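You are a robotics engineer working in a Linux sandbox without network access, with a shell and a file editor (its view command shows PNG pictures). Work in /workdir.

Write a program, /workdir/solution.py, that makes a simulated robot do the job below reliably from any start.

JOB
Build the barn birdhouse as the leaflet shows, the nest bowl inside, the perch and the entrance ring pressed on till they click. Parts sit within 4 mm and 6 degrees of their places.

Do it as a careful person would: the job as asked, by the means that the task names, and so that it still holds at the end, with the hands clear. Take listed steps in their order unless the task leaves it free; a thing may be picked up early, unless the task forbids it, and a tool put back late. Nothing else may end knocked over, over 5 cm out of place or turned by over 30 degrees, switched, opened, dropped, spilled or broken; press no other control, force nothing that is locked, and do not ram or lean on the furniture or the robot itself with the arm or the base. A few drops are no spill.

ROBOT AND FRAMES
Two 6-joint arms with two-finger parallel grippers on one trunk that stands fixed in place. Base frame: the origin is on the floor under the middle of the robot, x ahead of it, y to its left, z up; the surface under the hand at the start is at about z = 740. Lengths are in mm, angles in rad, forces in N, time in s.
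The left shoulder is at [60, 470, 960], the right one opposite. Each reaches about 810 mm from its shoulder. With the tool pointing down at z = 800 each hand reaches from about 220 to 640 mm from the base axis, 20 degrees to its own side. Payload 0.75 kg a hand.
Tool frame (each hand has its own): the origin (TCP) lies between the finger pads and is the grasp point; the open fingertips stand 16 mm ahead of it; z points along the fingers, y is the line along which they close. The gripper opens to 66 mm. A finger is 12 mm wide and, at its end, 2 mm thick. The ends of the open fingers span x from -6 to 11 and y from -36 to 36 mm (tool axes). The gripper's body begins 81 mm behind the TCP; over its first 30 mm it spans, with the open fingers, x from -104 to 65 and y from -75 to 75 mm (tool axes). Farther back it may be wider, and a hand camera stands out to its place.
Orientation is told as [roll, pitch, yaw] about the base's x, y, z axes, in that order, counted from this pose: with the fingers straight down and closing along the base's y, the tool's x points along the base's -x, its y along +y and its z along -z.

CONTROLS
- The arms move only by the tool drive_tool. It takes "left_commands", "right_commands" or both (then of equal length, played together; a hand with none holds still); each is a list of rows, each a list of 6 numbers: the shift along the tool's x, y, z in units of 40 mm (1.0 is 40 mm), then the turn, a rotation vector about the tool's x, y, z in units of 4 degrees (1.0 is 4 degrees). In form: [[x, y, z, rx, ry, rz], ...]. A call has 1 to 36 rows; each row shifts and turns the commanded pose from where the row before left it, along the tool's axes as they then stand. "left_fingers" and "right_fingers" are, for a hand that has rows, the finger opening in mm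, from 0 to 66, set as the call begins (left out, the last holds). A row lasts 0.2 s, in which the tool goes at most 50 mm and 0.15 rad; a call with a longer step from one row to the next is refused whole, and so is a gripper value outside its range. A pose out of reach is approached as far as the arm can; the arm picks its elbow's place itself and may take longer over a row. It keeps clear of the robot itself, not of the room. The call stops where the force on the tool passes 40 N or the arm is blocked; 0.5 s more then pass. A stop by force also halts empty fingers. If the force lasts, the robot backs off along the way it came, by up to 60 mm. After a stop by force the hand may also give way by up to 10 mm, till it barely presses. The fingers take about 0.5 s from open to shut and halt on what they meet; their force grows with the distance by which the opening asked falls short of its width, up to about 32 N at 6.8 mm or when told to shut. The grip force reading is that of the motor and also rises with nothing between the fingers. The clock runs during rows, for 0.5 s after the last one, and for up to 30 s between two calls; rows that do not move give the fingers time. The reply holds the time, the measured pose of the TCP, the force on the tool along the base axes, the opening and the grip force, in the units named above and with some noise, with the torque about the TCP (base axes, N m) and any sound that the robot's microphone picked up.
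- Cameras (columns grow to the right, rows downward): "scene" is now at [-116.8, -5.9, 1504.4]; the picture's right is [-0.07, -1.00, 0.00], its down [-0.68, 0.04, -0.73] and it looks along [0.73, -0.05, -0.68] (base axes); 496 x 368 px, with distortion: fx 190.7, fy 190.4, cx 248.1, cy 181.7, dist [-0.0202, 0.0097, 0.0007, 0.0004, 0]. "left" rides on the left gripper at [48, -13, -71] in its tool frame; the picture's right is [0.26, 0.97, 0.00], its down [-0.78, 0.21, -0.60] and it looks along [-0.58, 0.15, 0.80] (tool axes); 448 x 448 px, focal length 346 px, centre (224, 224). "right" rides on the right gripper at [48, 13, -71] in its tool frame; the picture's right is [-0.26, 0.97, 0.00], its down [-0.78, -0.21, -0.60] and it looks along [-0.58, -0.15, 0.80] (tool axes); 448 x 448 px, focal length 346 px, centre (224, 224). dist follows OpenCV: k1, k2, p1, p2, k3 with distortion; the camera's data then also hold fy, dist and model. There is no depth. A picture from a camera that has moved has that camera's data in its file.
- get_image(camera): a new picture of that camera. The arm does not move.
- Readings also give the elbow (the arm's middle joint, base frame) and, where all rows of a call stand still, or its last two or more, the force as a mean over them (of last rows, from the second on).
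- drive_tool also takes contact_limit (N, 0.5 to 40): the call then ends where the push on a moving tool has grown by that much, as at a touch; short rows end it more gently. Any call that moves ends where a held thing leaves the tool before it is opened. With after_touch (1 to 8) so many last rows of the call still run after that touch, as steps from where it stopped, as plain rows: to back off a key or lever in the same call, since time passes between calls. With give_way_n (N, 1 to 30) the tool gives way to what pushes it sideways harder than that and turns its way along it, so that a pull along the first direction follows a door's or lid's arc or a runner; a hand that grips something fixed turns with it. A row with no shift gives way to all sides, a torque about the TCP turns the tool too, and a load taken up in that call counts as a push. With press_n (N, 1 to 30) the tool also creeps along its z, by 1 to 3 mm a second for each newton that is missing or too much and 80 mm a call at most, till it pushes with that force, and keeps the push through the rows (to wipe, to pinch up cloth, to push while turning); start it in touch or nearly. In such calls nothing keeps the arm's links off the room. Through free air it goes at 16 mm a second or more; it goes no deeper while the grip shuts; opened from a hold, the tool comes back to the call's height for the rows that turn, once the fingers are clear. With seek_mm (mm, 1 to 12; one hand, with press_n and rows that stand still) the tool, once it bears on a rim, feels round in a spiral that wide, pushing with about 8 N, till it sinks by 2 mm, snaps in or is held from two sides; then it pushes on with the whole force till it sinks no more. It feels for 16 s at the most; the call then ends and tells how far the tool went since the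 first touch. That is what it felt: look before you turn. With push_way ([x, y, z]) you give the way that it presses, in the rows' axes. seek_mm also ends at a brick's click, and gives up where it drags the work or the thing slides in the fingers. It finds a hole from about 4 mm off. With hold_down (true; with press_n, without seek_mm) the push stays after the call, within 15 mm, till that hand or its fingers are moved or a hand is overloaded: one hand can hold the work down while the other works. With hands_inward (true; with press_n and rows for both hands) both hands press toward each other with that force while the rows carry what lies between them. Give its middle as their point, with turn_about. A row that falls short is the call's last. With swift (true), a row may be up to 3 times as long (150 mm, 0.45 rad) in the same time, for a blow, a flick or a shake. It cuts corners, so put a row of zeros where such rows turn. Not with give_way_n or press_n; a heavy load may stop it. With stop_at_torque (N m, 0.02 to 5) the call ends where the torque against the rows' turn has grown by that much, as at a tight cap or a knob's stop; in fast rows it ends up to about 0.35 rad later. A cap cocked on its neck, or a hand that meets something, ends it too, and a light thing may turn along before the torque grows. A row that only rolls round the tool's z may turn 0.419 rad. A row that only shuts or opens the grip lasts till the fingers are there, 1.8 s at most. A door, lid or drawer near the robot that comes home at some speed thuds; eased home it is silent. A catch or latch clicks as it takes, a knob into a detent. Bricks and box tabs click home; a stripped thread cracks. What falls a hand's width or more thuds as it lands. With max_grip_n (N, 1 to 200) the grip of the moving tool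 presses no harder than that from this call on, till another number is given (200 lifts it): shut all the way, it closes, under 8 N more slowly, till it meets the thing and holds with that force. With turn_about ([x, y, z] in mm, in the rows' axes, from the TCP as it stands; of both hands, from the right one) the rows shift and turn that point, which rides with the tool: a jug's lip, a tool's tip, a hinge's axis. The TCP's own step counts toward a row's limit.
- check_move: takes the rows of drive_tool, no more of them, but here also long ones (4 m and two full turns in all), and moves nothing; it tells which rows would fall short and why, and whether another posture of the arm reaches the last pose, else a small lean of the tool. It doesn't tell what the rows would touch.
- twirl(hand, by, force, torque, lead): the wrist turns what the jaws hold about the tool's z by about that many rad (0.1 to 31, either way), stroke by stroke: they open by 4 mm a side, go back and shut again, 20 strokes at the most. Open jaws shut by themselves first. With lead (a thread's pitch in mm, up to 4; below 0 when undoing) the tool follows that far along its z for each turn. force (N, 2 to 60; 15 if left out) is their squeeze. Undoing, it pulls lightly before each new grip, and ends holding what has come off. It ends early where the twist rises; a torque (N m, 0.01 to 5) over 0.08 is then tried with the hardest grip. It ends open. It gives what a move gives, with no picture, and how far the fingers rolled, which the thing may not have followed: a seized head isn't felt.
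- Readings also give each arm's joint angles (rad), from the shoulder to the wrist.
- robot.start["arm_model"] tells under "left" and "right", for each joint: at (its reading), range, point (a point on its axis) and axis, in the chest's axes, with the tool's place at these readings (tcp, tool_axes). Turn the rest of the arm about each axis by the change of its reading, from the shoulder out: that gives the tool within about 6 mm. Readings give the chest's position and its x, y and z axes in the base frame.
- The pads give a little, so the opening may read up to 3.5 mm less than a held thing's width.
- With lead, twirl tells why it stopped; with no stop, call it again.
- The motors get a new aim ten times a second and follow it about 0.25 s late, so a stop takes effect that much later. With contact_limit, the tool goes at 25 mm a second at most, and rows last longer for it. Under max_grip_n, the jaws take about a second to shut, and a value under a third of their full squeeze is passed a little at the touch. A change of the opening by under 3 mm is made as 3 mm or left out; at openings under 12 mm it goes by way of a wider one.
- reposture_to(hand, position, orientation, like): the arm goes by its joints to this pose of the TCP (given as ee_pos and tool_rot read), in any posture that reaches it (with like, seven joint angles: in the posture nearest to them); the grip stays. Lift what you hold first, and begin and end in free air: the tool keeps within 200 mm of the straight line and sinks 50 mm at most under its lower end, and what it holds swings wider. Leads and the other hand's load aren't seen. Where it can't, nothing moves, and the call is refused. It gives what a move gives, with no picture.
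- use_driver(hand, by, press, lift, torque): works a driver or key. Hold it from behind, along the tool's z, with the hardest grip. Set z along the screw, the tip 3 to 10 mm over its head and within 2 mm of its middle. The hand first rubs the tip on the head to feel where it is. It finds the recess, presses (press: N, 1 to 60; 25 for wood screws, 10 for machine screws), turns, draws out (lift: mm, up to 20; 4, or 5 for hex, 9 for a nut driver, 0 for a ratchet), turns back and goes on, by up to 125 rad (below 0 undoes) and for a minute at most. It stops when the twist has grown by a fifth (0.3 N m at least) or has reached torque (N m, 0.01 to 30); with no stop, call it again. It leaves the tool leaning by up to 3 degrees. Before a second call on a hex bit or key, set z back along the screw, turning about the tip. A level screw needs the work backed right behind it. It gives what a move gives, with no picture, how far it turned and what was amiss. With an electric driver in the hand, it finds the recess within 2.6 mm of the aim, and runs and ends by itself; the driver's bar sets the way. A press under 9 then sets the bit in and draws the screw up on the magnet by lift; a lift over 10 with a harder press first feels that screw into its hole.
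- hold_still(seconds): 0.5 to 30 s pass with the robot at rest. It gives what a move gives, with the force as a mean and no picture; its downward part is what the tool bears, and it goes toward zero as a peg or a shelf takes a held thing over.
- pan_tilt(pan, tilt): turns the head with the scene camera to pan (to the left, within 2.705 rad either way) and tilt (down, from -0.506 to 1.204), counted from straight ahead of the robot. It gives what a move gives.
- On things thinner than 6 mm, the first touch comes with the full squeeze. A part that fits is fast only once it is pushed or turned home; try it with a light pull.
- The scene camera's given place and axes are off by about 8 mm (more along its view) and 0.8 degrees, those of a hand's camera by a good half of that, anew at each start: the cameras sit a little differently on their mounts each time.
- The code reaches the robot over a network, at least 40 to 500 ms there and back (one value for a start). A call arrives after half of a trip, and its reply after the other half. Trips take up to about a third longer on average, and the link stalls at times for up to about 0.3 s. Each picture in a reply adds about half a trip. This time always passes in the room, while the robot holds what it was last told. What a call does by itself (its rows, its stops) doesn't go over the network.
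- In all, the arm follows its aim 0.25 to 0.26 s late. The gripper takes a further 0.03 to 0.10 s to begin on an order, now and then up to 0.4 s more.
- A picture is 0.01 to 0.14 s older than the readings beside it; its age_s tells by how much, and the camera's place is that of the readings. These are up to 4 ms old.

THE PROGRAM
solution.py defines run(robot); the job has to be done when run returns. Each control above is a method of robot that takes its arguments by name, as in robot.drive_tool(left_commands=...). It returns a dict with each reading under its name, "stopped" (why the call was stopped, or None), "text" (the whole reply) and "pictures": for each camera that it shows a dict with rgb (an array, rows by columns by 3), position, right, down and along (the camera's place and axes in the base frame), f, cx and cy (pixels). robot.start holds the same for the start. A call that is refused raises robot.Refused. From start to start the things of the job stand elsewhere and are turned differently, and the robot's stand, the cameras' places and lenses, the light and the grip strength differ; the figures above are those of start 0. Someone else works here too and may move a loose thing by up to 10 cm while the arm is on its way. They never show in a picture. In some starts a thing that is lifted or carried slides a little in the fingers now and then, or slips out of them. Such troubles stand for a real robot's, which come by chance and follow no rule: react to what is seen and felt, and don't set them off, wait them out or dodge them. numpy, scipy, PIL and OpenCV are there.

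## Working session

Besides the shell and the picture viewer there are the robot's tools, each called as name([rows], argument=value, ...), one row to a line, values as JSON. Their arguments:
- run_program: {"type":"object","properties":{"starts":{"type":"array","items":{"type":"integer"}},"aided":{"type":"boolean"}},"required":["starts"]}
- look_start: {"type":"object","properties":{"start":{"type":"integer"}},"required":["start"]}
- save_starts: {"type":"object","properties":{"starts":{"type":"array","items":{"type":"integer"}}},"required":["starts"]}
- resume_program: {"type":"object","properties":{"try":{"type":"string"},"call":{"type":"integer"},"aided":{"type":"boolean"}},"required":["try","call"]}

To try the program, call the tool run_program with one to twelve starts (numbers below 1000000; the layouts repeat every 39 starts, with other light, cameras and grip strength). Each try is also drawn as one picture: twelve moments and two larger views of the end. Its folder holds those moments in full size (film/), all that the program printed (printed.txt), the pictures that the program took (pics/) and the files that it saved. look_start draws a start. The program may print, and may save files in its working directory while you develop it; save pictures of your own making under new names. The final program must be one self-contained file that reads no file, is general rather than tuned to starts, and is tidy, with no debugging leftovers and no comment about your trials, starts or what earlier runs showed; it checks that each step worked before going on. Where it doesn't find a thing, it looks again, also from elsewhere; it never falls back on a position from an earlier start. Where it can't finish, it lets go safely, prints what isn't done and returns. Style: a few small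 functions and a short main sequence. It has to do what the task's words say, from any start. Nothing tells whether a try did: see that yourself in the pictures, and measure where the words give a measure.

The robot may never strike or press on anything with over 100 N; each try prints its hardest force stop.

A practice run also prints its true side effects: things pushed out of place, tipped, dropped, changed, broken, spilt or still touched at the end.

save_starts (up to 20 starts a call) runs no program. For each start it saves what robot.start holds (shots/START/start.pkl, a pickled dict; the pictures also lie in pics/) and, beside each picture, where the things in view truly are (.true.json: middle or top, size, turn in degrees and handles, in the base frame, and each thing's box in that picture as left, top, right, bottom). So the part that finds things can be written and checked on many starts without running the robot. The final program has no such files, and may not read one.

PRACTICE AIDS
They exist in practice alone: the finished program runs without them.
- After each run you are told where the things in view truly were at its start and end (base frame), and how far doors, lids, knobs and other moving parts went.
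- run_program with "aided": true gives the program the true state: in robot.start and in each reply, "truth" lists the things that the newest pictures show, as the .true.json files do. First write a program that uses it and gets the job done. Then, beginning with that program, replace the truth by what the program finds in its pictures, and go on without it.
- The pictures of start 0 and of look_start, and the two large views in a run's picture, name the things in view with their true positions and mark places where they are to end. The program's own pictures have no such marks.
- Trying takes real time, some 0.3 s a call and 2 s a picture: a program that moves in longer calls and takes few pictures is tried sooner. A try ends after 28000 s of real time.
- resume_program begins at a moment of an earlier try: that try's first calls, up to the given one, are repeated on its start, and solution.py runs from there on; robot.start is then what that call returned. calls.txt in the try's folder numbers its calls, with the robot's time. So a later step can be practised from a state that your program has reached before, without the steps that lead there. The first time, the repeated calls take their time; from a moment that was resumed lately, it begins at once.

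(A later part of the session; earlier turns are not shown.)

```bash
cd /workdir; ls; wc -l src/*.py; cat src/s1*.py src/s2*.py
```

```text
__pycache__
an13.py
an22.py
an25.py
an25b.py
bird.py
build.py
dev.py
devrun.py
dv.py
ed.py
gb.py
kin.py
ld.py
lg.sh
lk.py
pics
plan39.py
pushes.py
refit.py
runs
shapes0.py
shots
solution.py
src
st.py
start0
t1.py
t2.py
t3.py
t4.py
t5.py
t6.py
t7.py
t8.py
tab.py
tab2.py
tr.py
tune.py
up.py
v
vis0.py
whole.py
   77 src/s1_geometry.py
  232 src/s2_shapes.py
  220 src/s3_vision.py
   72 src/s4_kinematics.py
  137 src/s5_world.py
  188 src/s6_arm.py
  160 src/s7_eyes.py
  223 src/s8_plan.py
  106 src/s9_scout.py
  397 src/sa_build.py
 1812 total
"""Builds the barn birdhouse with two arms and their hand cameras."""
import contextlib
import copy
import functools
import heapq
import itertools

import cv2
import numpy as np
from scipy.spatial.transform import Rotation

# ---------------------------------------------------------------- geometry

EYE = np.eye(4)
X, Y, Z = np.eye(3)
norm = np.linalg.norm
inv = np.linalg.inv


class Trouble(Exception):
    """A step did not work out."""


def pose(turn=np.eye(3), place=(0, 0, 0)):
    out = np.eye(4)
    out[:3, :3], out[:3, 3] = turn, place
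    return out


def shift(*place):
    return pose(place=np.hstack(place))


def spin(axis, degrees):
    return pose(Rotation.from_rotvec(np.radians(degrees) * unit(axis)).as_matrix())


def unit(vector):
    return np.asarray(vector, float) / (norm(vector, axis=-1, keepdims=True) + 1e-12)


def carry(frame, points):
    return np.asarray(points, float) @ frame[:3, :3].T + frame[:3, 3]


def to_pose(twist):
    return pose(cv2.Rodrigues(np.array(twist[3:], float))[0], twist[:3])


def to_twist(frame):
    return np.r_[frame[:3, 3], Rotation.from_matrix(frame[:3, :3]).as_rotvec()]


def about(point, motion):
    return shift(point) @ motion @ shift(-np.asarray(point, float))


def adjoint(frame):
    """Maps a small motion given in the frame to the same motion in its parent."""
    turn = frame[:3, :3]
    return np.block([[turn, np.cross(frame[:3, 3], turn.T).T], [np.zeros((3, 3)), turn]])


def gap(first, second):
    """Distance (mm) and angle (degrees) between two poses."""
    twist = to_twist(inv(first) @ second)
    return norm(twist[:3]), np.degrees(norm(twist[3:]))


def between(first, second, share):
    return first @ to_pose(to_twist(inv(first) @ second) * share)


def spread(mm, degrees):
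    """Covariance of a pose from its standard deviations."""
    return np.diag(np.r_[np.ones(3) * mm, np.ones(3) * np.radians(degrees)] ** 2)


# ---------------------------------------------------------------- the kit's shapes

UPRIGHT = spin(X, 90)
SLOPE = 30
EAVE = np.array([58, 105.4])
UPHILL = np.array([-np.cos(np.radians(SLOPE)), np.sin(np.radians(SLOPE))])
OUTWARD = np.array([UPHILL[1], -UPHILL[0]])
NOTCH, HOLE, PEG, TAB = 123.5, 88.3, 46.3, 12.6


def rect(width, height, x=0, y=0):
    return np.array([[-1, -1], [1, -1], [1, 1], [-1, 1]]) * [width / 2, height / 2] + [x, y]


def circle(radius, x=0, y=0, corners=28):
    angle = np.arange(corners) * 2 * np.pi / corners
    return np.c_[x + radius * np.cos(angle), y + radius * np.sin(angle)]


def mirrored(half):
    return np.vstack([half, (np.array(half) * [-1, 1])[::-1]])


def level(outline, z):
    return np.c_[outline, np.full(len(outline), float(z))]


class Shape:
    """Painted faces and sampled edges for the cameras, boxes for clearance."""

    def __init__(self, *boxes):
        self.faces, self.edges = [], np.zeros((0, 3, 3))
        self.boxes = np.array(boxes, float).reshape(-1, 2, 3)

    def edge(self, start, end, facing=np.zeros(3)):
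        count = max(1, round(norm(end - start) / 2))
        points = start + np.outer((np.arange(count) + .5) / count, end - start)
        rows = np.stack(np.broadcast_arrays(points, unit(end - start), facing), 1)
        self.edges = np.concatenate([self.edges, rows])

    def loop(self, corners):
        for start, end in zip(corners, np.roll(corners, -1, 0)):
            self.edge(start, end)
        return self

    def face(self, outline, z, paint, frame=EYE, holes=()):
        loops = [carry(frame, level(loop, z)) for loop in [outline, *holes]]
        self.faces.append((loops, paint))
        for corners in loops:
            self.loop(corners)
        return self

    def skirt(self, low, high, paint, frame=EYE):
        low, high = carry(frame, low), carry(frame, high)
        for i in range(len(low)):
            self.faces.append(([np.array([low[i - 1], low[i], high[i], high[i - 1]])], paint))
            before, after = unit(low[i - 1] - low[i - 2]), unit(low[i] - low[i - 1])
            rounded = before @ after > .9
            facing = unit(np.cross(before + after, high[i - 1] - low[i - 1]))
            self.edge(low[i - 1], high[i - 1], facing * rounded)
        return self

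    def prism(self, outline, z0, z1, paint, side=None, frame=EYE, holes=(), ends=((), ())):
        self.face(outline, z0, paint, frame, [*holes, *ends[0]])
        self.face(outline, z1, paint, frame, [*holes, *ends[1]])
        for loop in [outline, *holes]:
            self.skirt(level(loop, z0), level(loop, z1), side or paint, frame)
        return self

    def pit(self, outline, z0, z1, paint):
        return self.skirt(level(outline, z0), level(outline, z1), paint).face(outline, z1, paint)

    def decal(self, outline, paint, layer=1, holes=()):
        for side in (-1, 1):
            self.face(outline, side * (4 + .03 * layer), paint, UPRIGHT, holes)
        return self

    def hull(self):
        """Points on the boxes' surfaces, to test the clearance of a carried part."""
        grids = [itertools.product(*[np.linspace(a, b, 2 + int((b - a) / 14)) for a, b in box.T])
                 for box in self.boxes]
        return np.array(list(itertools.chain(*grids)))


def floor_shape():
    slots = [rect(72.7, 8.7, 0, s * 54) for s in (-1, 1)] + [rect(8.7, 56.7, s * 54) for s in (-1, 1)]
    shape = Shape([(-80, -100, -26), (80, 80, 0)])
    lawn, seat = rect(160, 180, 0, -10), circle(22.6)
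    shape.face(lawn, 0, "green", holes=slots + [seat]).pit(lawn, 0, -26, "wood")
    for slot in slots:
        shape.pit(slot, 0, -13, "shade")
    shape.pit(seat, 0, -14, "wood").face(rect(100, 100), .03, "wood", holes=[seat])
    return shape.face(rect(32, 41.6, 0, -79.2), .03, "wood")


def wall_shape():
    outline = mirrored([(27, -TAB), (28, 1 - TAB), (28, 0), (49.5, 0), (49.5, 103.5)])
    shape = Shape([(-49.5, -4, 0), (49.5, 4, 103.5)], [(-28, -4, -TAB), (28, 4, 0)])
    shape.prism(outline, -4, 4, "red", "white", UPRIGHT).decal(rect(35, 35, 0, 60.4), "white")
    for a in (-1, 1):
        shape.decal(rect(4.2, 103.5, a * 47.4, 51.75), "white")
        for b in (-1, 1):
            shape.decal(rect(14, 14, a * 8, 60.4 + b * 8), "navy", 2)
    return shape


def gable_shape(front):
    roof = [(0, 0), (17, 0), (17, 10), (18, 11), (31.7, 11), (32.7, 10), (32.7, 0), (58.3, 0)]
    half = [(35, -TAB), (36, 1 - TAB), (36, 0), (58, 0)]
    half += [EAVE + s * UPHILL + h * OUTWARD for s, h in roof] + [(7.5, NOTCH)]
    boxes = [[(-58, -4, 0), (58, 4, 108)], [(-36, -4, -TAB), (36, 4, 0)], [(-48, -4, 108), (48, 4, NOTCH)],
             [(7.5, -4, NOTCH), (40, 4, 133)], [(-40, -4, NOTCH), (-7.5, 4, 133)]]
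    if front:
        boxes += [[(-16, -10, HOLE - 16), (16, -4, HOLE + 16)], [(-3, -13, PEG - 3), (3, -4, PEG + 3)]]
    holes = [circle(14, 0, HOLE)] if front else []
    shape = Shape(*boxes).prism(mirrored(half), -4, 4, "red", "white", UPRIGHT, holes)
    for side in (-1, 1):
        shape.decal(rect(4.6, 104, side * 55.7, 52), "white")
    if front:
        shape.prism(circle(17.1, 0, HOLE), 4.03, 10, "wood", frame=UPRIGHT, holes=holes)
        shape.prism(circle(3, 0, PEG, 16), 4.03, 12.8, "wood", frame=UPRIGHT)
    return shape


def panel_shape():
    holes = [rect(9.7, 16.3, side * 54.2, 4.2) for side in (-1, 1)]
    return Shape([(-76, -4, -37), (76, 4, 37)]).prism(rect(152, 74), -4, 4, "navy", None, UPRIGHT, holes)


def beam_shape():
    shape = Shape([(-7, -76, 0), (7, 76, 24)], [(-7, -49, -4), (7, 49, 0)], [(-5, -5, 24), (5, 5, 35)])
    shape.prism(rect(14, 152), 0, 24, "white").pit(rect(14, 98), 0, -4, "white")
    return shape.prism(rect(10, 10), 24.03, 35, "wood")


def cupola_shape():
    socket = rect(10.8, 10.8)
    shape = Shape([(-14, -14, 0), (14, 14, 28)], [(-5, -5, 28), (5, 5, 35)])
    shape.prism(rect(28, 28), 0, 28, "white", ends=([socket], [])).pit(socket, 0, 11, "shade")
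    return shape.prism(rect(10, 10), 28.03, 35, "wood")


def hat_shape():
    socket, slot = rect(10.6, 10.6), rect(12.8, 6.6)
    shape = Shape([(-19, -19, 0), (19, 19, 7.5)], [(-13, -13, 7.5), (13, 13, 23.5)])
    shape.prism(rect(38, 38), 0, 7.5, "teal", ends=([socket], [])).pit(socket, 0, 7.5, "deep")
    shape.prism(rect(26, 26), 7.53, 23.5, "teal", ends=([], [slot]))
    return shape.pit(slot, 23.5, 10.5, "deep")


def vane_shape():
    outline = [(4.2, -12.7), (6, -10.9), (6, 0), (9, 0), (9, 3.7), (7, 6.7), (16.5, 14.8), (17.8, 29),
               (23.6, 31.7), (16.7, 40.3), (11.5, 40.5), (7, 33), (4.2, 23.5), (-6, 24), (-13, 33),
               (-17.5, 38.7), (-25.4, 32.5), (-23.7, 18.3), (-14.8, 13.4), (-7, 6.7), (-9, 3.7), (-9, 0),
               (-6, 0), (-6, -10.9), (-4.2, -12.7)]
    shape = Shape([(-25, -3, 13), (23, 3, 40)], [(-9, -3, 0), (9, 3, 13)], [(-6, -3, -12.7), (6, 3, 0)])
    return shape.prism(np.array(outline), -3, 3, "yellow", frame=UPRIGHT)


def ring_shape():
    shape = Shape([(-24, -10, -6), (24, 10, 6)], [(-10, -24, -6), (10, 24, 6)], [(-18, -18, -6), (18, 18, 6)])
    return shape.prism(circle(24), -6, 6, "white", holes=[circle(17.3)])


def perch_shape():
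    rim, socket, cap = circle(6.5, corners=20), circle(3.3, corners=16), circle(5, corners=20)
    shape = Shape([(-6, -6, -18), (6, 6, 18)]).face(rim, -18, "yellow", holes=[socket])
    shape.skirt(level(rim, -18), level(rim, 16.5), "yellow").pit(socket, -18, -8, "ochre")
    return shape.skirt(level(rim, 16.5), level(cap, 18), "yellow").face(cap, 18, "yellow")


def bowl_shape():
    foot, rim, lining = circle(21.3), circle(27.8), circle(18.7)
    shape = Shape([(-26, -12, 13), (26, 12, 34)], [(-12, -26, 13), (12, 26, 34)], [(-20, -20, 0), (20, 20, 34)])
    shape.faces += Shape().skirt(level(lining, 5), level(rim * .96, 34.3), "brown").faces
    shape.skirt(level(foot, 13), level(foot, 0), "brown").face(lining, 5, "lining")
    return shape.skirt(level(foot, 13), level(rim, 34.3), "brown").loop(level(rim, 34.3))


def finger_section(opening, side, z):
    """The four corners of a finger's cross-section at z in the tool's frame."""
    share = (16 - z) / 51
    back, front, inner, outer = np.array([-1.2, 8.8, 0, 1.8]) + share * np.array([-18.2, 10.1, 4.9, 22.6])
    corners = np.array([(back, inner), (front, inner), (front, outer), (back, outer)])
    return level((corners + [0, opening / 2]) * [1, side], z)


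def fingers_shape(opening):
    shape = Shape()
    for side in (-1, 1):
        tip, middle, root = [finger_section(opening, side, z) for z in (16, -30, -62)]
        shape.skirt(tip, middle, "black").face(tip[:, :2], 16, "black")
        shape.faces += Shape().skirt(middle, root, "black").faces
    return shape


def board_shape():
    """The project board with its racks, and the leaflet behind it."""
    shape = Shape([(-170, -400, -6), (170, 400, 0)]).face(rect(340, 800), 0, "board")
    for name, size in RACKS.items():
        x, y = RACKED[name][:2, 3]
        shape.prism(rect(*size, x, y), .03, 12, "wood")
        shape.boxes = np.r_[shape.boxes, [level(rect(*size, x, y), 0)[[0, 2]] + [[0, 0, 0], [0, 0, 12]]]]
    steps = [[(near + 28 * k, -20 - half, 67 * k - 6), (400, half - 20, 67 * k + 61)]
             for k in range(4) for near, half in ((200, 230), (218, 310))]
    shape.boxes = np.r_[shape.boxes, steps]
    return shape


def stock_shape():
    """Walls and gables as they stand in their racks."""
    shape = Shape()
    for name in ("near wall", "far wall", "flower gable", "front gable"):
        part, frame = SHAPES[name], RACKED[name]
        shape.faces += [([carry(frame, loop) for loop in loops], paint) for loops, paint in part.faces]
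        shape.edges = np.r_[shape.edges, part.edges @ frame[:3, :3].T + np.outer([1, 0, 0], frame[:3, 3])]
    return shape


TABLE, BOARD = 740, 746
RACKED = {name: shift(x, y, z) @ spin(Z, yaw) for name, x, y, z, yaw in [
    ("far wall", 30, 322, TAB, -90), ("near wall", 30, 178, TAB, -90),
    ("flower gable", 130, 325, TAB, -90), ("front gable", 130, 180, TAB, -90),
    ("first panel", 60, -255, 37, -90), ("second panel", 130, -255, 37, -90), ("vane", -25, -202, 12.7, 90)]}
RACKS = {"far wall": (20, 68), "near wall": (20, 68), "flower gable": (20, 84), "front gable": (20, 84),
         "first panel": (20, 164), "second panel": (20, 164), "vane": (18, 24)}
SHAPES = {
    "floor": floor_shape(), "bowl": bowl_shape(), "far wall": wall_shape(), "near wall": wall_shape(),
    "flower gable": gable_shape(False), "front gable": gable_shape(True), "perch": perch_shape(),
    "ring": ring_shape(), "beam": beam_shape(), "first panel": panel_shape(), "second panel": panel_shape(),
    "cupola": cupola_shape(), "hat": hat_shape(), "vane": vane_shape(), "board": board_shape()}
```

```bash
cd /workdir; cat src/s4*.py src/s5*.py
```

```text
# ---------------------------------------------------------------- the arms' kinematics

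HANDS = ("left", "right")
OTHER = dict(zip(HANDS, HANDS[::-1]))
SHOULDER = {"left": np.array([60, 470, 959.9]), "right": np.array([60, -470, 959.9])}
UPPER, FORE, HAND = 305.94, 300, 199.7
DOWN = np.diag([-1., 1, -1])
PAD = np.array([3.8, 0, 10])
# Joints: heading, upper arm from the vertical, elbow bend, forearm roll, wrist bend, tool roll.
LOWEST = np.array([-2, -1.2, .47, -2.95, .25, -2.95])
HIGHEST = np.array([2, 1.37, 2.5, 2.95, 2.1, 2.95])
LEVERS = np.array([500, 500, 350, 150, 200, 60])
# Spheres (x, y, z, radius) round the gripper's rail, its camera housings and the wrist.
BODY = np.array([(x, y, -88, 22) for x in (-12, 10) for y in (-62, -37, -12, 12, 37, 62)] + [
    (x, y, z, 22) for x, z in ((-103, -112), (-78, -121), (-48, -121)) for y in (-14, 14)] + [
    (52, -14, -78, 19), (52, 14, -78, 19), (30, 0, -90, 20), (-6, 0, -118, 36), (0, 0, -160, 37), (0, 0, -200, 38)], float)


def swivel(axis, angles):
    cross = np.cross(np.eye(3), axis)
    angles = np.asarray(angles)[..., None, None]
    return np.eye(3) + np.sin(angles) * cross + (1 - np.cos(angles)) * (cross @ cross)


def chain(hand, joints):
    """Orientations of the six links, and the places of elbow and wrist."""
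    links = list(itertools.accumulate(
        [swivel(axis, joints[..., k]) for k, axis in enumerate((Z, Y, Y, Z, Y, Z))], np.matmul))
    elbow = SHOULDER[hand] + links[1][..., 2] * UPPER
    return links, elbow, elbow + links[2][..., 2] * FORE


def forward(hand, joints):
    links, _, wrist = chain(hand, joints)
    tool = np.zeros(joints.shape[:-1] + (4, 4)) + EYE
    tool[..., :3, :3], tool[..., :3, 3] = links[5], wrist + links[5][..., 2] * HAND
    return tool


def backward(hand, tool):
    tool = np.asarray(tool)
    x, y, z = np.moveaxis(tool[..., :3, 3] - tool[..., :3, 2] * HAND - SHOULDER[hand], -1, 0)
    bend = np.arccos(np.clip((x * x + y * y + z * z - UPPER ** 2 - FORE ** 2) / (2 * UPPER * FORE), -1, 1))
    heading = np.arctan2(y, x)
    lift = np.arctan2(np.hypot(x, y), z) - np.arctan2(FORE * np.sin(bend), UPPER + FORE * np.cos(bend))
    rest = swivel(Y, -lift - bend) @ swivel(Z, -heading) @ tool[..., :3, :3]
    return np.stack([heading, lift, bend, np.arctan2(rest[..., 1, 2], rest[..., 0, 2]),
                     np.arccos(np.clip(rest[..., 2, 2], -1, 1)),
                     np.arctan2(rest[..., 2, 1], -rest[..., 2, 0])], -1)


def screws(hand, joints):
    """Motion of the tool (at the base frame's origin) for a small turn of each joint."""
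    links, elbow, wrist = chain(hand, joints)
    axes = np.array([link[:, k] for link, k in zip(links, (2, 1, 1, 2, 1, 2))])
    return np.c_[np.cross([SHOULDER[hand]] * 2 + [elbow] + [wrist] * 3, axes), axes].T


def leeway(joints):
    """How far the joints are from their limits; negative when out of reach."""
    return np.minimum(joints - LOWEST, HIGHEST - joints).min(-1)


def spheres(hand, joints, opening):
    """Centres and radii of spheres that cover an arm, for rows of joint angles."""
    fingers = np.vstack([finger_section(opening, side, z) for side in (-1, 1) for z in (16, 8, 0, -10, -22, -36, -52, -70)])
    links, elbow, wrist = chain(hand, joints)
    local = np.vstack([fingers, BODY[:, :3]]) + [0, 0, HAND]
    arm = [wrist + (elbow - wrist) * share for share in (.17, .35, .55, .77, 1)]
    centres = np.concatenate([wrist[:, None] + local @ links[5].transpose(0, 2, 1), np.stack(arm, 1)], 1)
    return centres, np.r_[np.where(fingers[:, 2] > 12, -2.5, 0), BODY[:, 3], 36, 38, 38, 38, 45]

# ---------------------------------------------------------------- what is where

JOINT_DOUBT = np.array([.015, .008, .01, .035, .03, .035])
TRUNK = [(shift(-60, 0, 805), np.array([230, 600, 35]))] + [
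    (shift(*SHOULDER[hand][:2], 920), np.array([75, 75, 90])) for hand in HANDS]


class World:
    """A Kalman filter over the joints' zero errors, the cameras' mounts and the poses of all things."""

    def __init__(self):
        names = [*HANDS, "left eye", "right eye", "scene eye", *SHAPES]
        self.slot = {name: slice(6 * i, 6 * i + 6) for i, name in enumerate(names)}
        self.state, self.cover = np.zeros(6 * len(names)), np.zeros((6 * len(names),) * 2)
        self.parent, self.base, self.read, self.opening = {}, {}, {}, {}
        for hand in HANDS:
            self.cover[self.slot[hand], self.slot[hand]] = np.diag(JOINT_DOUBT ** 2)

    def put(self, name, parent, frame, cover):
        slot = self.slot[name]
        self.parent[name], self.base[name] = parent, frame
        self.state[slot] = self.cover[slot] = self.cover[:, slot] = 0
        self.cover[slot, slot] = cover

    def loosen(self, name, cover):
        self.cover[self.slot[name], self.slot[name]] += cover

    def slack(self, name):
        """How a thing may have slid: in the fingers, in its seat or on the board."""
        holder = self.parent[name]
        if holder in HANDS:
            move, cover = adjoint(self.pose(holder, name) @ shift(PAD)), spread(np.array([1, .2, 1]), np.array([1.5, 2, .6]))
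        elif holder in (None, "board") and name not in RACKED:
            move, cover = adjoint(pose(self.pose(name)[:3, :3].T)), spread(np.array([1, 1, .1]), np.array([.1, .1, .8]))
        else:
            move, cover = np.eye(6), spread(.3, np.array([1, .4, .3] if "gable" in name else [.7, .7, 1]))
        return move @ cover @ move.T

    def slacken(self, name, scale=1):
        self.loosen(name, self.slack(name) * scale ** 2)

    def forget(self, name):
        self.parent.pop(name, None)

    def known(self):
        return [name for name in SHAPES if name in self.parent]

    def joints(self, hand):
        return self.read[hand] + self.state[self.slot[hand]]

    def shape(self, name):
        return fingers_shape(self.opening[name]) if name in HANDS else SHAPES[name]

    def locate(self, name):
        """The pose in the base frame, and how it moves with the state."""
        slope = np.zeros((6, len(self.state)))
        if name is None:
            return EYE, slope
        if name in HANDS:
            slope[:, self.slot[name]] = screws(name, self.joints(name))
            return forward(name, self.joints(name)), slope
        frame, slope = self.locate(self.parent[name])
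        frame = frame @ self.base[name] @ to_pose(self.state[self.slot[name]])
        slope[:, self.slot[name]] = adjoint(frame)
        return frame, slope

    def pose(self, name, within=None):
        return inv(self.locate(within)[0]) @ self.locate(name)[0]

    def relate(self, name, within):
        (frame, slope), (outer, outer_slope) = self.locate(name), self.locate(within)
        return inv(outer) @ frame, adjoint(inv(frame)) @ (slope - outer_slope)

    def doubt(self, name, within):
        slope = self.relate(name, within)[1]
        return slope @ self.cover @ slope.T + spread(.12, .07)

    def fuse(self, name, eye, fit):
        start = self.state.copy()
        for _ in range(3):
            frame, slope = self.relate(name, eye)
            miss = to_twist(inv(frame) @ fit.frame) + slope @ (self.state - start)
            gain = self.cover @ slope.T @ inv(np.eye(6) + fit.matrix @ self.doubt(name, eye))
            self.state = start + gain @ (fit.matrix @ miss + fit.vector)
        self.cover -= gain @ fit.matrix @ slope @ self.cover
        self.cover = (self.cover + self.cover.T) / 2

    def obstacles(self, ignore=(), ground=True):
        """Inverse poses and half sizes of all boxes, with or without the board's top."""
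        boxes = list(TRUNK)
        for name in self.known():
            if name not in ignore:
                frame = self.pose(name)
                boxes += [(frame @ shift(box.mean(0)), (box[1] - box[0]) / 2)
                          for box in SHAPES[name].boxes[name == "board" and not ground:]]
        return inv(np.array([frame for frame, _ in boxes])), np.array([half for _, half in boxes])


def distances(points, obstacles, ground=True):
    """Distance of each point from the nearest box or the table; negative inside."""
    frames, halves = obstacles
    flat = points.reshape(-1, 3).astype(np.float32)
    out = flat[:, 2] - TABLE * ground
    for frame, half in zip(frames.astype(np.float32), halves.astype(np.float32)):
        beyond = np.abs(flat @ frame[:3, :3].T + frame[:3, 3]) - half
        outside = np.maximum(beyond, 0)
        inside = np.minimum(np.maximum(np.maximum(beyond[:, 0], beyond[:, 1]), beyond[:, 2]), 0)
        out = np.minimum(out, np.sqrt(np.einsum("ij,ij->i", outside, outside)) + inside)
    return out.reshape(points.shape[:-1])


class Room:
    """The free space for one arm, with the other arm and all things as they stand."""

    def __init__(self, world, hand, ignore=(), rival=None):
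        self.hand, other = hand, OTHER[hand]
        self.obstacles = world.obstacles(ignore)
        rival = world.joints(other)[None] if rival is None else np.atleast_2d(rival)
        centres, radii = spheres(other, rival, world.opening[other])
        keep = (radii > 0) | (np.arange(len(radii)) % 4 == 2)
        self.rival = centres[:, keep].reshape(-1, 3), np.tile(np.maximum(radii[keep], 9), len(rival))

    def free(self, points):
        centres, radii = self.rival
        squares = (points ** 2).sum(-1)[..., None] - 2 * points @ centres.T + (centres ** 2).sum(-1)
        return np.minimum(distances(points, self.obstacles), (np.sqrt(np.abs(squares)) - radii).min(-1))

    def clearance(self, joints, opening, load=None):
        """Least clearance of the arm, and of the points that it carries, for each row of joint angles."""
        joints = np.atleast_2d(joints)
        centres, radii = spheres(self.hand, joints, opening)
        if load is not None:
            tools = forward(self.hand, joints)
            centres = np.concatenate([centres, load @ tools[:, :3, :3].transpose(0, 2, 1) + tools[:, None, :3, 3]], 1)
            radii = np.r_[radii, np.zeros(len(load))]
        return (self.free(centres) - radii).min(1)
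```

```bash
cd /workdir; cat src/s6*.py src/s7*.py
```

```text
# ---------------------------------------------------------------- moving an arm

PARK = {"left": np.array([-.25, -.45, 1.95, 0, 1.45, 0]), "right": np.array([.25, -.45, 1.95, 0, 1.45, 0])}
DRAG = np.array([2.6, 17.6, 7.4, 2, 2, 2.5]) / 1000
ROW_UNITS = np.repeat([40, np.radians(4)], 3)
OPEN = 66


def read_pose(reply, hand):
    turn = Rotation.from_euler("xyz", reply[hand + "_tool_rot"]).as_matrix()
    return pose(turn @ DOWN, reply[hand + "_ee_pos"])


def rows_between(first, second, mm):
    """Joint rows from the first posture (left out) to the second, about mm apart."""
    count = 1 + int(np.abs((second - first) * LEVERS.clip(300)).max() / mm)
    return np.linspace(first, second, count + 1)[1:]


def route(room, start, goal, opening, load=None, margin=22):
    """Postures joined by straight joint moves that keep clear of everything."""
    ends = np.minimum(room.clearance([start, goal], opening, load) - 2, margin)

    def passable(first, second):
        rows = rows_between(first, second, 22)
        need = [end + .1 * norm((rows - joints) * LEVERS, axis=1) for end, joints in zip(ends, (start, goal))]
        need = np.minimum(np.minimum(*need), margin)
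        return all((room.clearance(rows[k::3], opening, load) >= need[k::3]).all() for k in range(min(3, len(rows)))[::-1])

    def raised(joints):
        tool = forward(room.hand, joints)
        ways = [Z * 60, Z * 140, Z * 50 - tool[:3, 2] * 50, Z * 110 - tool[:3, 2] * 90, -tool[:3, 2] * 70]
        return [*backward(room.hand, [shift(way) @ tool for way in ways]), joints - [0, .15, 0, 0, 0, 0],
                joints - [0, .4, -.15, 0, 0, 0]]

    rng = np.random.default_rng(0)
    vias = raised(start) + raised(goal) + [PARK[room.hand]]
    vias += [start + (goal - start) * rng.uniform(0, 1, 6) + rng.normal([0, -.3, .1, 0, 0, 0], .25) for _ in range(30)]
    vias = [via for via in vias if leeway(via) > 0 and room.clearance(via, opening, load)[0] > 8]
    nodes = np.array([start, goal] + vias)
    length = norm((nodes[:, None] - nodes) * LEVERS, axis=2) + 40
    queue, done = [(length[0, 1], 0, [0])], set()
    while queue:
        _, cost, way = heapq.heappop(queue)
        if way[-1] in done or len(way) > 1 and not passable(nodes[way[-2]], nodes[way[-1]]):
            continue
        if way[-1] == 1:
            return nodes[way]
        done.add(way[-1])
        for node in set(range(len(nodes))) - done:
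            total = cost + length[way[-1], node]
            heapq.heappush(queue, (total + length[node, 1], total, way + [node]))
    if margin > 8:
        return route(room, start, goal, opening, load, margin - 8)
    raise Trouble(f"the {room.hand} arm finds no free way")


class Arm:
    """Drives one arm in true joint angles, making up for the friction in its soft joints."""

    def __init__(self, robot, world, hand):
        self.robot, self.world, self.hand = robot, world, hand
        self.sag, self.drag, self.sense = np.array([0, -.004, -.001, 0, 0, 0]), DRAG, np.zeros(6)
        self.command, self.load = read_pose(robot.start, hand), None
        self.note(robot.start)
        self.aim = self.joints()

    def joints(self):
        return self.world.joints(self.hand)

    def tool(self):
        return forward(self.hand, self.joints())

    def note(self, reply):
        for hand in HANDS:
            self.world.read[hand] = backward(hand, read_pose(reply, hand))
            self.world.opening[hand] = reply[hand + "_gripper_width"]
        self.reply = reply

    def send(self, commands, fingers=None):
        """Plays rows of commanded joint angles."""
        zero = self.joints() - self.world.read[self.hand]
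        poses, rows = [self.command], []
        for target in forward(self.hand, np.atleast_2d(commands) - zero):
            mm, degrees = gap(poses[-1], target)
            for left in range(1 + int(max(mm / 46, degrees / 8.2)), 0, -1):
                rows.append(np.rint(to_twist(inv(poses[-1]) @ target) / left / ROW_UNITS * 400) / 400)
                poses.append(poses[-1] @ to_pose(rows[-1] * ROW_UNITS))
        grip = {} if fingers is None else {self.hand + "_fingers": float(fingers)}
        self.heard = ""
        for first in range(0, len(rows), 36):
            chunk = np.array(rows[first:first + 36]).tolist()
            self.note(self.robot.drive_tool(**{self.hand + "_commands": chunk}, **grip))
            self.heard += str(self.reply.get("heard", ""))
            self.command = poses[first + len(chunk)]
            if self.reply["stopped"]:
                self.command, self.aim = read_pose(self.reply, self.hand), self.joints()
                self.sense = np.zeros(6)
                raise Trouble(f"the {self.hand} arm was stopped")
            if "out of reach" in self.reply["text"]:
                self.command, self.aim = read_pose(self.reply, self.hand), self.joints()
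                raise Trouble(f"the {self.hand} arm fell short")

    def lead(self, joints):
        """The command that takes the joints on to these angles, across their dead bands."""
        change, self.aim = joints - self.aim, joints
        self.sense = np.where(np.abs(change) * LEVERS > .12, np.sign(change), self.sense)
        return joints + self.sag + self.sense * self.drag

    def learn(self, before):
        """Corrects sag and drag by where the joints came to rest after a free move."""
        short = np.clip(self.aim - self.joints(), -.02, .02) * np.abs(self.sense)
        stuck = np.abs(self.joints() - before) < .0006
        short = np.where(stuck, np.clip(short * 2, -.004, .004), short)
        self.sag = self.sag + short * [.35, .6, .4, .35, .35, .3]
        self.drag = np.clip(self.drag + np.clip(short * self.sense, -.004, .004) * .1, DRAG * .4, DRAG * 1.7)

    def follow(self, rows, fingers=None, free=True):
        """Plays rows of joint angles. A move in touch goes on from the last aim, a free one from where the arm is."""
        before = self.joints()
        self.aim = before if free else self.aim
        commands = [self.lead(joints) for joints in rows]
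        self.send(commands + commands[-1:], fingers)
        if free:
            self.learn(before)

    def settle(self, tool, point=(0, 0, 0), within=.8, axis=Z):
        """Corrects the pose till the point (in the tool's frame) is in place, most exactly across the axis."""
        total = np.zeros(3)
        for _ in range(8):
            now = self.tool()
            miss, turn = carry(tool, point) - carry(now, point), gap(now, tool)[1]
            total += miss
            log('      settle', miss, round(turn, 2))
            if norm(miss - .6 * (miss @ axis) * axis) < within and turn < within + .2 or norm(total) > 2 * norm(miss) + 6:
                return
            self.sense = np.zeros(6)
            self.follow(backward(self.hand, [tool]))

    def line(self, tool, mm):
        distance, degrees = gap(self.tool(), tool)
        count = 1 + int(max(distance, degrees * 3) / mm)
        rows = backward(self.hand, [between(self.tool(), tool, (k + 1) / count) for k in range(count)])
        if leeway(rows).min() < -.07 or np.abs(np.diff(np.r_[[self.joints()], rows], axis=0)).max() > .6:
            raise Trouble(f"the {self.hand} arm can't go straight there")
        return rows

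    def glide(self, tool, mm=10, fingers=None, free=True):
        self.follow(self.line(tool, mm), fingers, free)

    def haul(self, way):
        """Draws what the hand grips along a way, leading the soft arm by as much as it takes."""
        start, lead = self.tool(), np.zeros(3)
        for _ in range(9):
            miss = start[:3, 3] + way - self.tool()[:3, 3]
            log('      haul', miss, lead, self.reply[self.hand + '_ft_force'])
            if miss @ unit(way) < 4:
                return
            leads = np.linspace(lead, lead + unit(miss) * min(norm(miss), 16), 6)[1:]
            self.follow(backward(self.hand, [shift(lead) @ start for lead in leads]), free=False)
            lead = leads[-1]

    def carried(self):
        return carry(self.world.pose(self.load, self.hand), HULLS[self.load]) if self.load else None

    def travel(self, goal, fingers=None):
        """Goes round everything to a posture; after a stop by force it goes on more slowly."""
        opening = max(self.world.opening[self.hand], fingers or 0)
        for pace in np.array([1, .5, .3]) * {None: 38, "floor": 20}.get(self.load, 28):
            way = route(Room(self.world, self.hand, [self.load]), self.joints(), goal, opening, self.carried())
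            rows = np.vstack([rows_between(a, b, pace * min(a[2], b[2], 1)) for a, b in zip(way, way[1:])])
            braking = [rows[-2] * (1 - share) + rows[-1] * share for share in (.65, .9, 1)] if len(rows) > 1 else rows
            with contextlib.suppress(Trouble):
                return self.follow(np.vstack([rows[:-1], braking]), fingers)
        raise Trouble(f"the {self.hand} arm is held up")

    def park(self):
        if norm((self.joints() - PARK[self.hand]) * LEVERS) > 40:
            self.travel(PARK[self.hand])

    def grip(self, opening):
        self.aim, self.sense = self.joints(), np.zeros(6)
        self.send([self.aim + self.sag] * 4, opening)
        return self.world.opening[self.hand]


HULLS = {name: shape.hull() for name, shape in SHAPES.items() if name != "board"}

# ---------------------------------------------------------------- looking and finding

def rests(lift, step, span, lying=EYE):
    return [shift(0, 0, lift) @ spin(Z, yaw) @ lying for yaw in range(0, span, step)]


# For things that lie about: their paint, the area it shows (mm2) and the ways they may rest.
LOOSE = {
    "board": ("red", (5000, 90000), [EYE]),
    "floor": ("green", (2500, 45000), rests(26, 15, 360)),
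    "bowl": ("brown", (500, 5000), rests(0, 1, 1)),
    "ring": ("white", (300, 2600), rests(6, 1, 1)),
    "perch": ("yellow", (130, 900), rests(6.5, 15, 360, spin(Y, 90))),
    "beam": ("white", (700, 7500), rests(4, 10, 180) + rests(7, 10, 360, spin(Y, 90))),
    "cupola": ("white", (300, 2600), rests(0, 15, 90)),
    "hat": ("teal", (400, 3000), rests(0, 15, 180)),
}
STOCK = stock_shape()


class Eyes:
    """Takes pictures and keeps the world up to date with them."""

    def __init__(self, robot, world):
        self.robot, self.world = robot, world
        self.cast = {camera: np.zeros(3) for camera in (*HANDS, "scene")}
        self.mount = {}
        for hand in HANDS:
            self.mount[hand] = inv(read_pose(robot.start, hand)) @ Picture(robot.start["pictures"][hand], 0).told
            world.put(hand + " eye", hand, self.mount[hand], spread(4.5, .45))

    def take(self, camera):
        world = self.world
        self.picture = Picture(self.robot.get_image(camera=camera)["pictures"][camera], self.cast[camera])
        self.eye = camera + " eye"
        if camera in HANDS:
            world.read[camera] = backward(camera, self.picture.told @ inv(self.mount[camera]))
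        else:
            world.put(self.eye, None, self.picture.told, spread(7, .8))
        bare = self.backdrop(None)[1].astype(int) == PAINT["board"]
        if bare.sum() > 8000:
            self.cast[camera] += (np.median(self.picture.tint[bare], 0) - MEAN[PAINT["board"]]) * [.15, .4, .4]

    def backdrop(self, without):
        """Rendering of everything known but one thing."""
        world, view = self.world, inv(self.world.pose(self.eye))
        names = [name for name in world.known() + list(HANDS) if name != without]
        near, paints = self.picture.render([(world.shape(name), view @ world.pose(name)) for name in names])
        for hand in HANDS:
            centres, radii = spheres(hand, world.joints(hand)[None], 0)
            for centre, radius in zip(carry(view, centres[0]), radii * .9):
                if radius > 0 and centre[2] > radius * 1.5:
                    place = tuple(self.picture.project(centre).astype(int).tolist())
                    cv2.circle(near, place, int(radius * self.picture.focal / centre[2]), 1 / centre[2], -1)
        return near, paints

    def fit(self, name, backdrop, shape=None, slack=0):
        return Fit(self.picture, shape or self.world.shape(name), self.world.pose(name, self.eye),
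                   self.world.doubt(name, self.eye) + slack, backdrop)

    def measure(self, name, scales=(0, 2.5, 6)):
        """Refines a thing's pose on the last picture, allowing for more and more slip. False if it isn't there."""
        backdrop, trials = self.backdrop(name), []
        for scale, least in zip(scales, (.28, .4, .46)):
            slack = self.world.slack(name) * scale ** 2
            fit = self.last = self.fit(name, backdrop, slack=slack)
            sound = fit.count >= 20 and fit.fill > .3 and fit.surprise < 7
            trials.append(((fit.quality - least) * sound, -scale, fit, slack))
            if trials[-1][0] > .16 or fit.count < 12:
                break
        margin, _, fit, slack = max(trials)
        self.last, self.scale = fit, _
        if margin > 0:
            self.world.loosen(name, slack)
            self.world.fuse(name, self.eye, fit)
        return margin > 0

    def in_view(self, name):
        centre = carry(self.world.pose(name, self.eye), SHAPES[name].boxes[0].mean(0))
        return 30 < centre[2] < 480 and self.picture.inside(self.picture.project(centre), 0)

    def measure_all(self, names):
        return [name for name in names if name != "board" and self.in_view(name) and self.measure(name, [0])]

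    def ground(self, pixel, z):
        camera = self.world.pose(self.eye)
        ray = camera[:3, :3] @ self.picture.rays(pixel)
        return camera[:3, 3] + ray * (z - camera[2, 3]) / min(ray[2], -.05)

    def blobs(self, name, backdrop):
        """Patches of a thing's paint that nothing known accounts for."""
        paint, (least, most), _ = LOOSE[name]
        taken = cv2.dilate(np.uint8(backdrop[1] >= PAINT["wood"]), np.ones((5, 5))) > 0
        mask = np.uint8((self.picture.classes == PAINT[paint]) & ~taken)
        mask = cv2.morphologyEx(mask, cv2.MORPH_OPEN, np.ones((2, 2)))
        joined = cv2.dilate(mask, np.ones((13, 13) if name in ("board", "floor") else (3, 3)))
        count, labels = cv2.connectedComponents(joined)
        found = []
        for blob in [(labels == k) & (mask > 0) for k in range(1, count) if (labels == k).sum() > 25]:
            place = self.ground(np.argwhere(blob).mean(0)[::-1], BOARD + 15)
            area = blob.sum() * (carry(inv(self.world.pose(self.eye)), place)[2] / self.picture.focal) ** 2
            if least < area < most and 190 < place[0] < 800 and -720 < place[1] < 560:
                found.append((area, place, blob))
        return sorted(found, key=lambda item: -item[0])[:5]

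    def overlay(self, name, shape, frame, blob, backdrop):
        """Slides a resting shape under a blob. Gives how well the two agree, and the pose."""
        view, middle, agree = inv(self.world.pose(self.eye)), np.argwhere(blob).mean(0)[::-1], 0
        for _ in range(2):
            near, paints = self.picture.render([(shape, view @ frame)], backdrop)
            shown = (paints.astype(int) == PAINT[LOOSE[name][0]]) & (near > backdrop[0])
            shown &= (paints % 1 < .25) | (LOOSE[name][0] != "white")
            if not shown.any():
                return 0, frame
            centre = np.argwhere(shown).mean(0)[::-1]
            frame = shift(self.ground(middle, BOARD + 15) - self.ground(centre, BOARD + 15)) @ frame
            shown = np.roll(shown, np.rint(middle - centre).astype(int), (1, 0))
            agree = (shown & blob).sum() / (shown | blob).sum()
        return agree, frame

    def rest(self, name, frame, mm, degrees):
        """Notes a thing as lying on the board, on the table, or tilted over the board's edge."""
        sink, tilt, ground = .4, .3, "board" if name == "floor" else None
        if name not in ("board", "floor"):
            beyond = (np.abs(carry(inv(self.world.pose("board")) @ frame, HULLS[name])[:, :2]) - [170, 400]).max(1)
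            drop = 6 if beyond.min() > 4 else 2 if beyond.max() > -4 else 0
            frame = shift(0, 0, BOARD - drop - carry(frame, HULLS[name])[:, 2].min()) @ frame
            sink, tilt, ground = (2.5, 8, None) if drop == 2 else (.7, .7, None if drop else "board")
        turn = adjoint(pose(frame[:3, :3].T))
        cover = turn @ spread(np.array([mm, mm, sink]), np.array([tilt, tilt, degrees])) @ turn.T
        self.world.put(name, ground, inv(self.world.pose(ground)) @ frame, cover)

    def spot(self, name):
        """Searches the whole of the last picture for a loose thing."""
        world, shape = self.world, STOCK if name == "board" else SHAPES[name]
        world.forget(name)
        backdrop, trials = self.backdrop(name), []
        for _, place, blob in self.blobs(name, backdrop):
            if name not in ("board", "floor") and (blob[[1, -2]].any() or blob[:, [1, -2]].any()):
                continue
            starts = [shift(place[:2] - (name == "board") * np.array([80, 250]), BOARD) @ rest for rest in LOOSE[name][2]]
            laid = sorted([self.overlay(name, shape, start, blob, backdrop) for start in starts], key=lambda item: -item[0])
            for agree, frame in laid[:6]:
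                if agree > max(.3, laid[0][0] * .6):
                    self.rest(name, frame, 15 if name in ("board", "floor") else 6, 2 if name == "board" else 8)
                    fit = self.fit(name, backdrop, shape)
                    whole = self.picture.inside(self.picture.project(carry(fit.frame, shape.edges[:, 0])), 0).mean()
                    sure = min(1, fit.count / 40, whole / .8, fit.fill / .55)
                    trials.append((fit.quality * sure + agree * .15, fit, frame))
                    world.forget(name)
        score, fit, frame = max(trials, key=lambda trial: trial[0], default=(0, None, None))
        if score > .45:
            self.rest(name, frame, 25, 12)
            world.fuse(name, self.eye, fit)
        return score > .45

    def glimpses(self, name):
        """Places on the last picture where a thing that isn't found may be."""
        return [place for _, place, _ in self.blobs(name, self.backdrop(name))[:2]]
```

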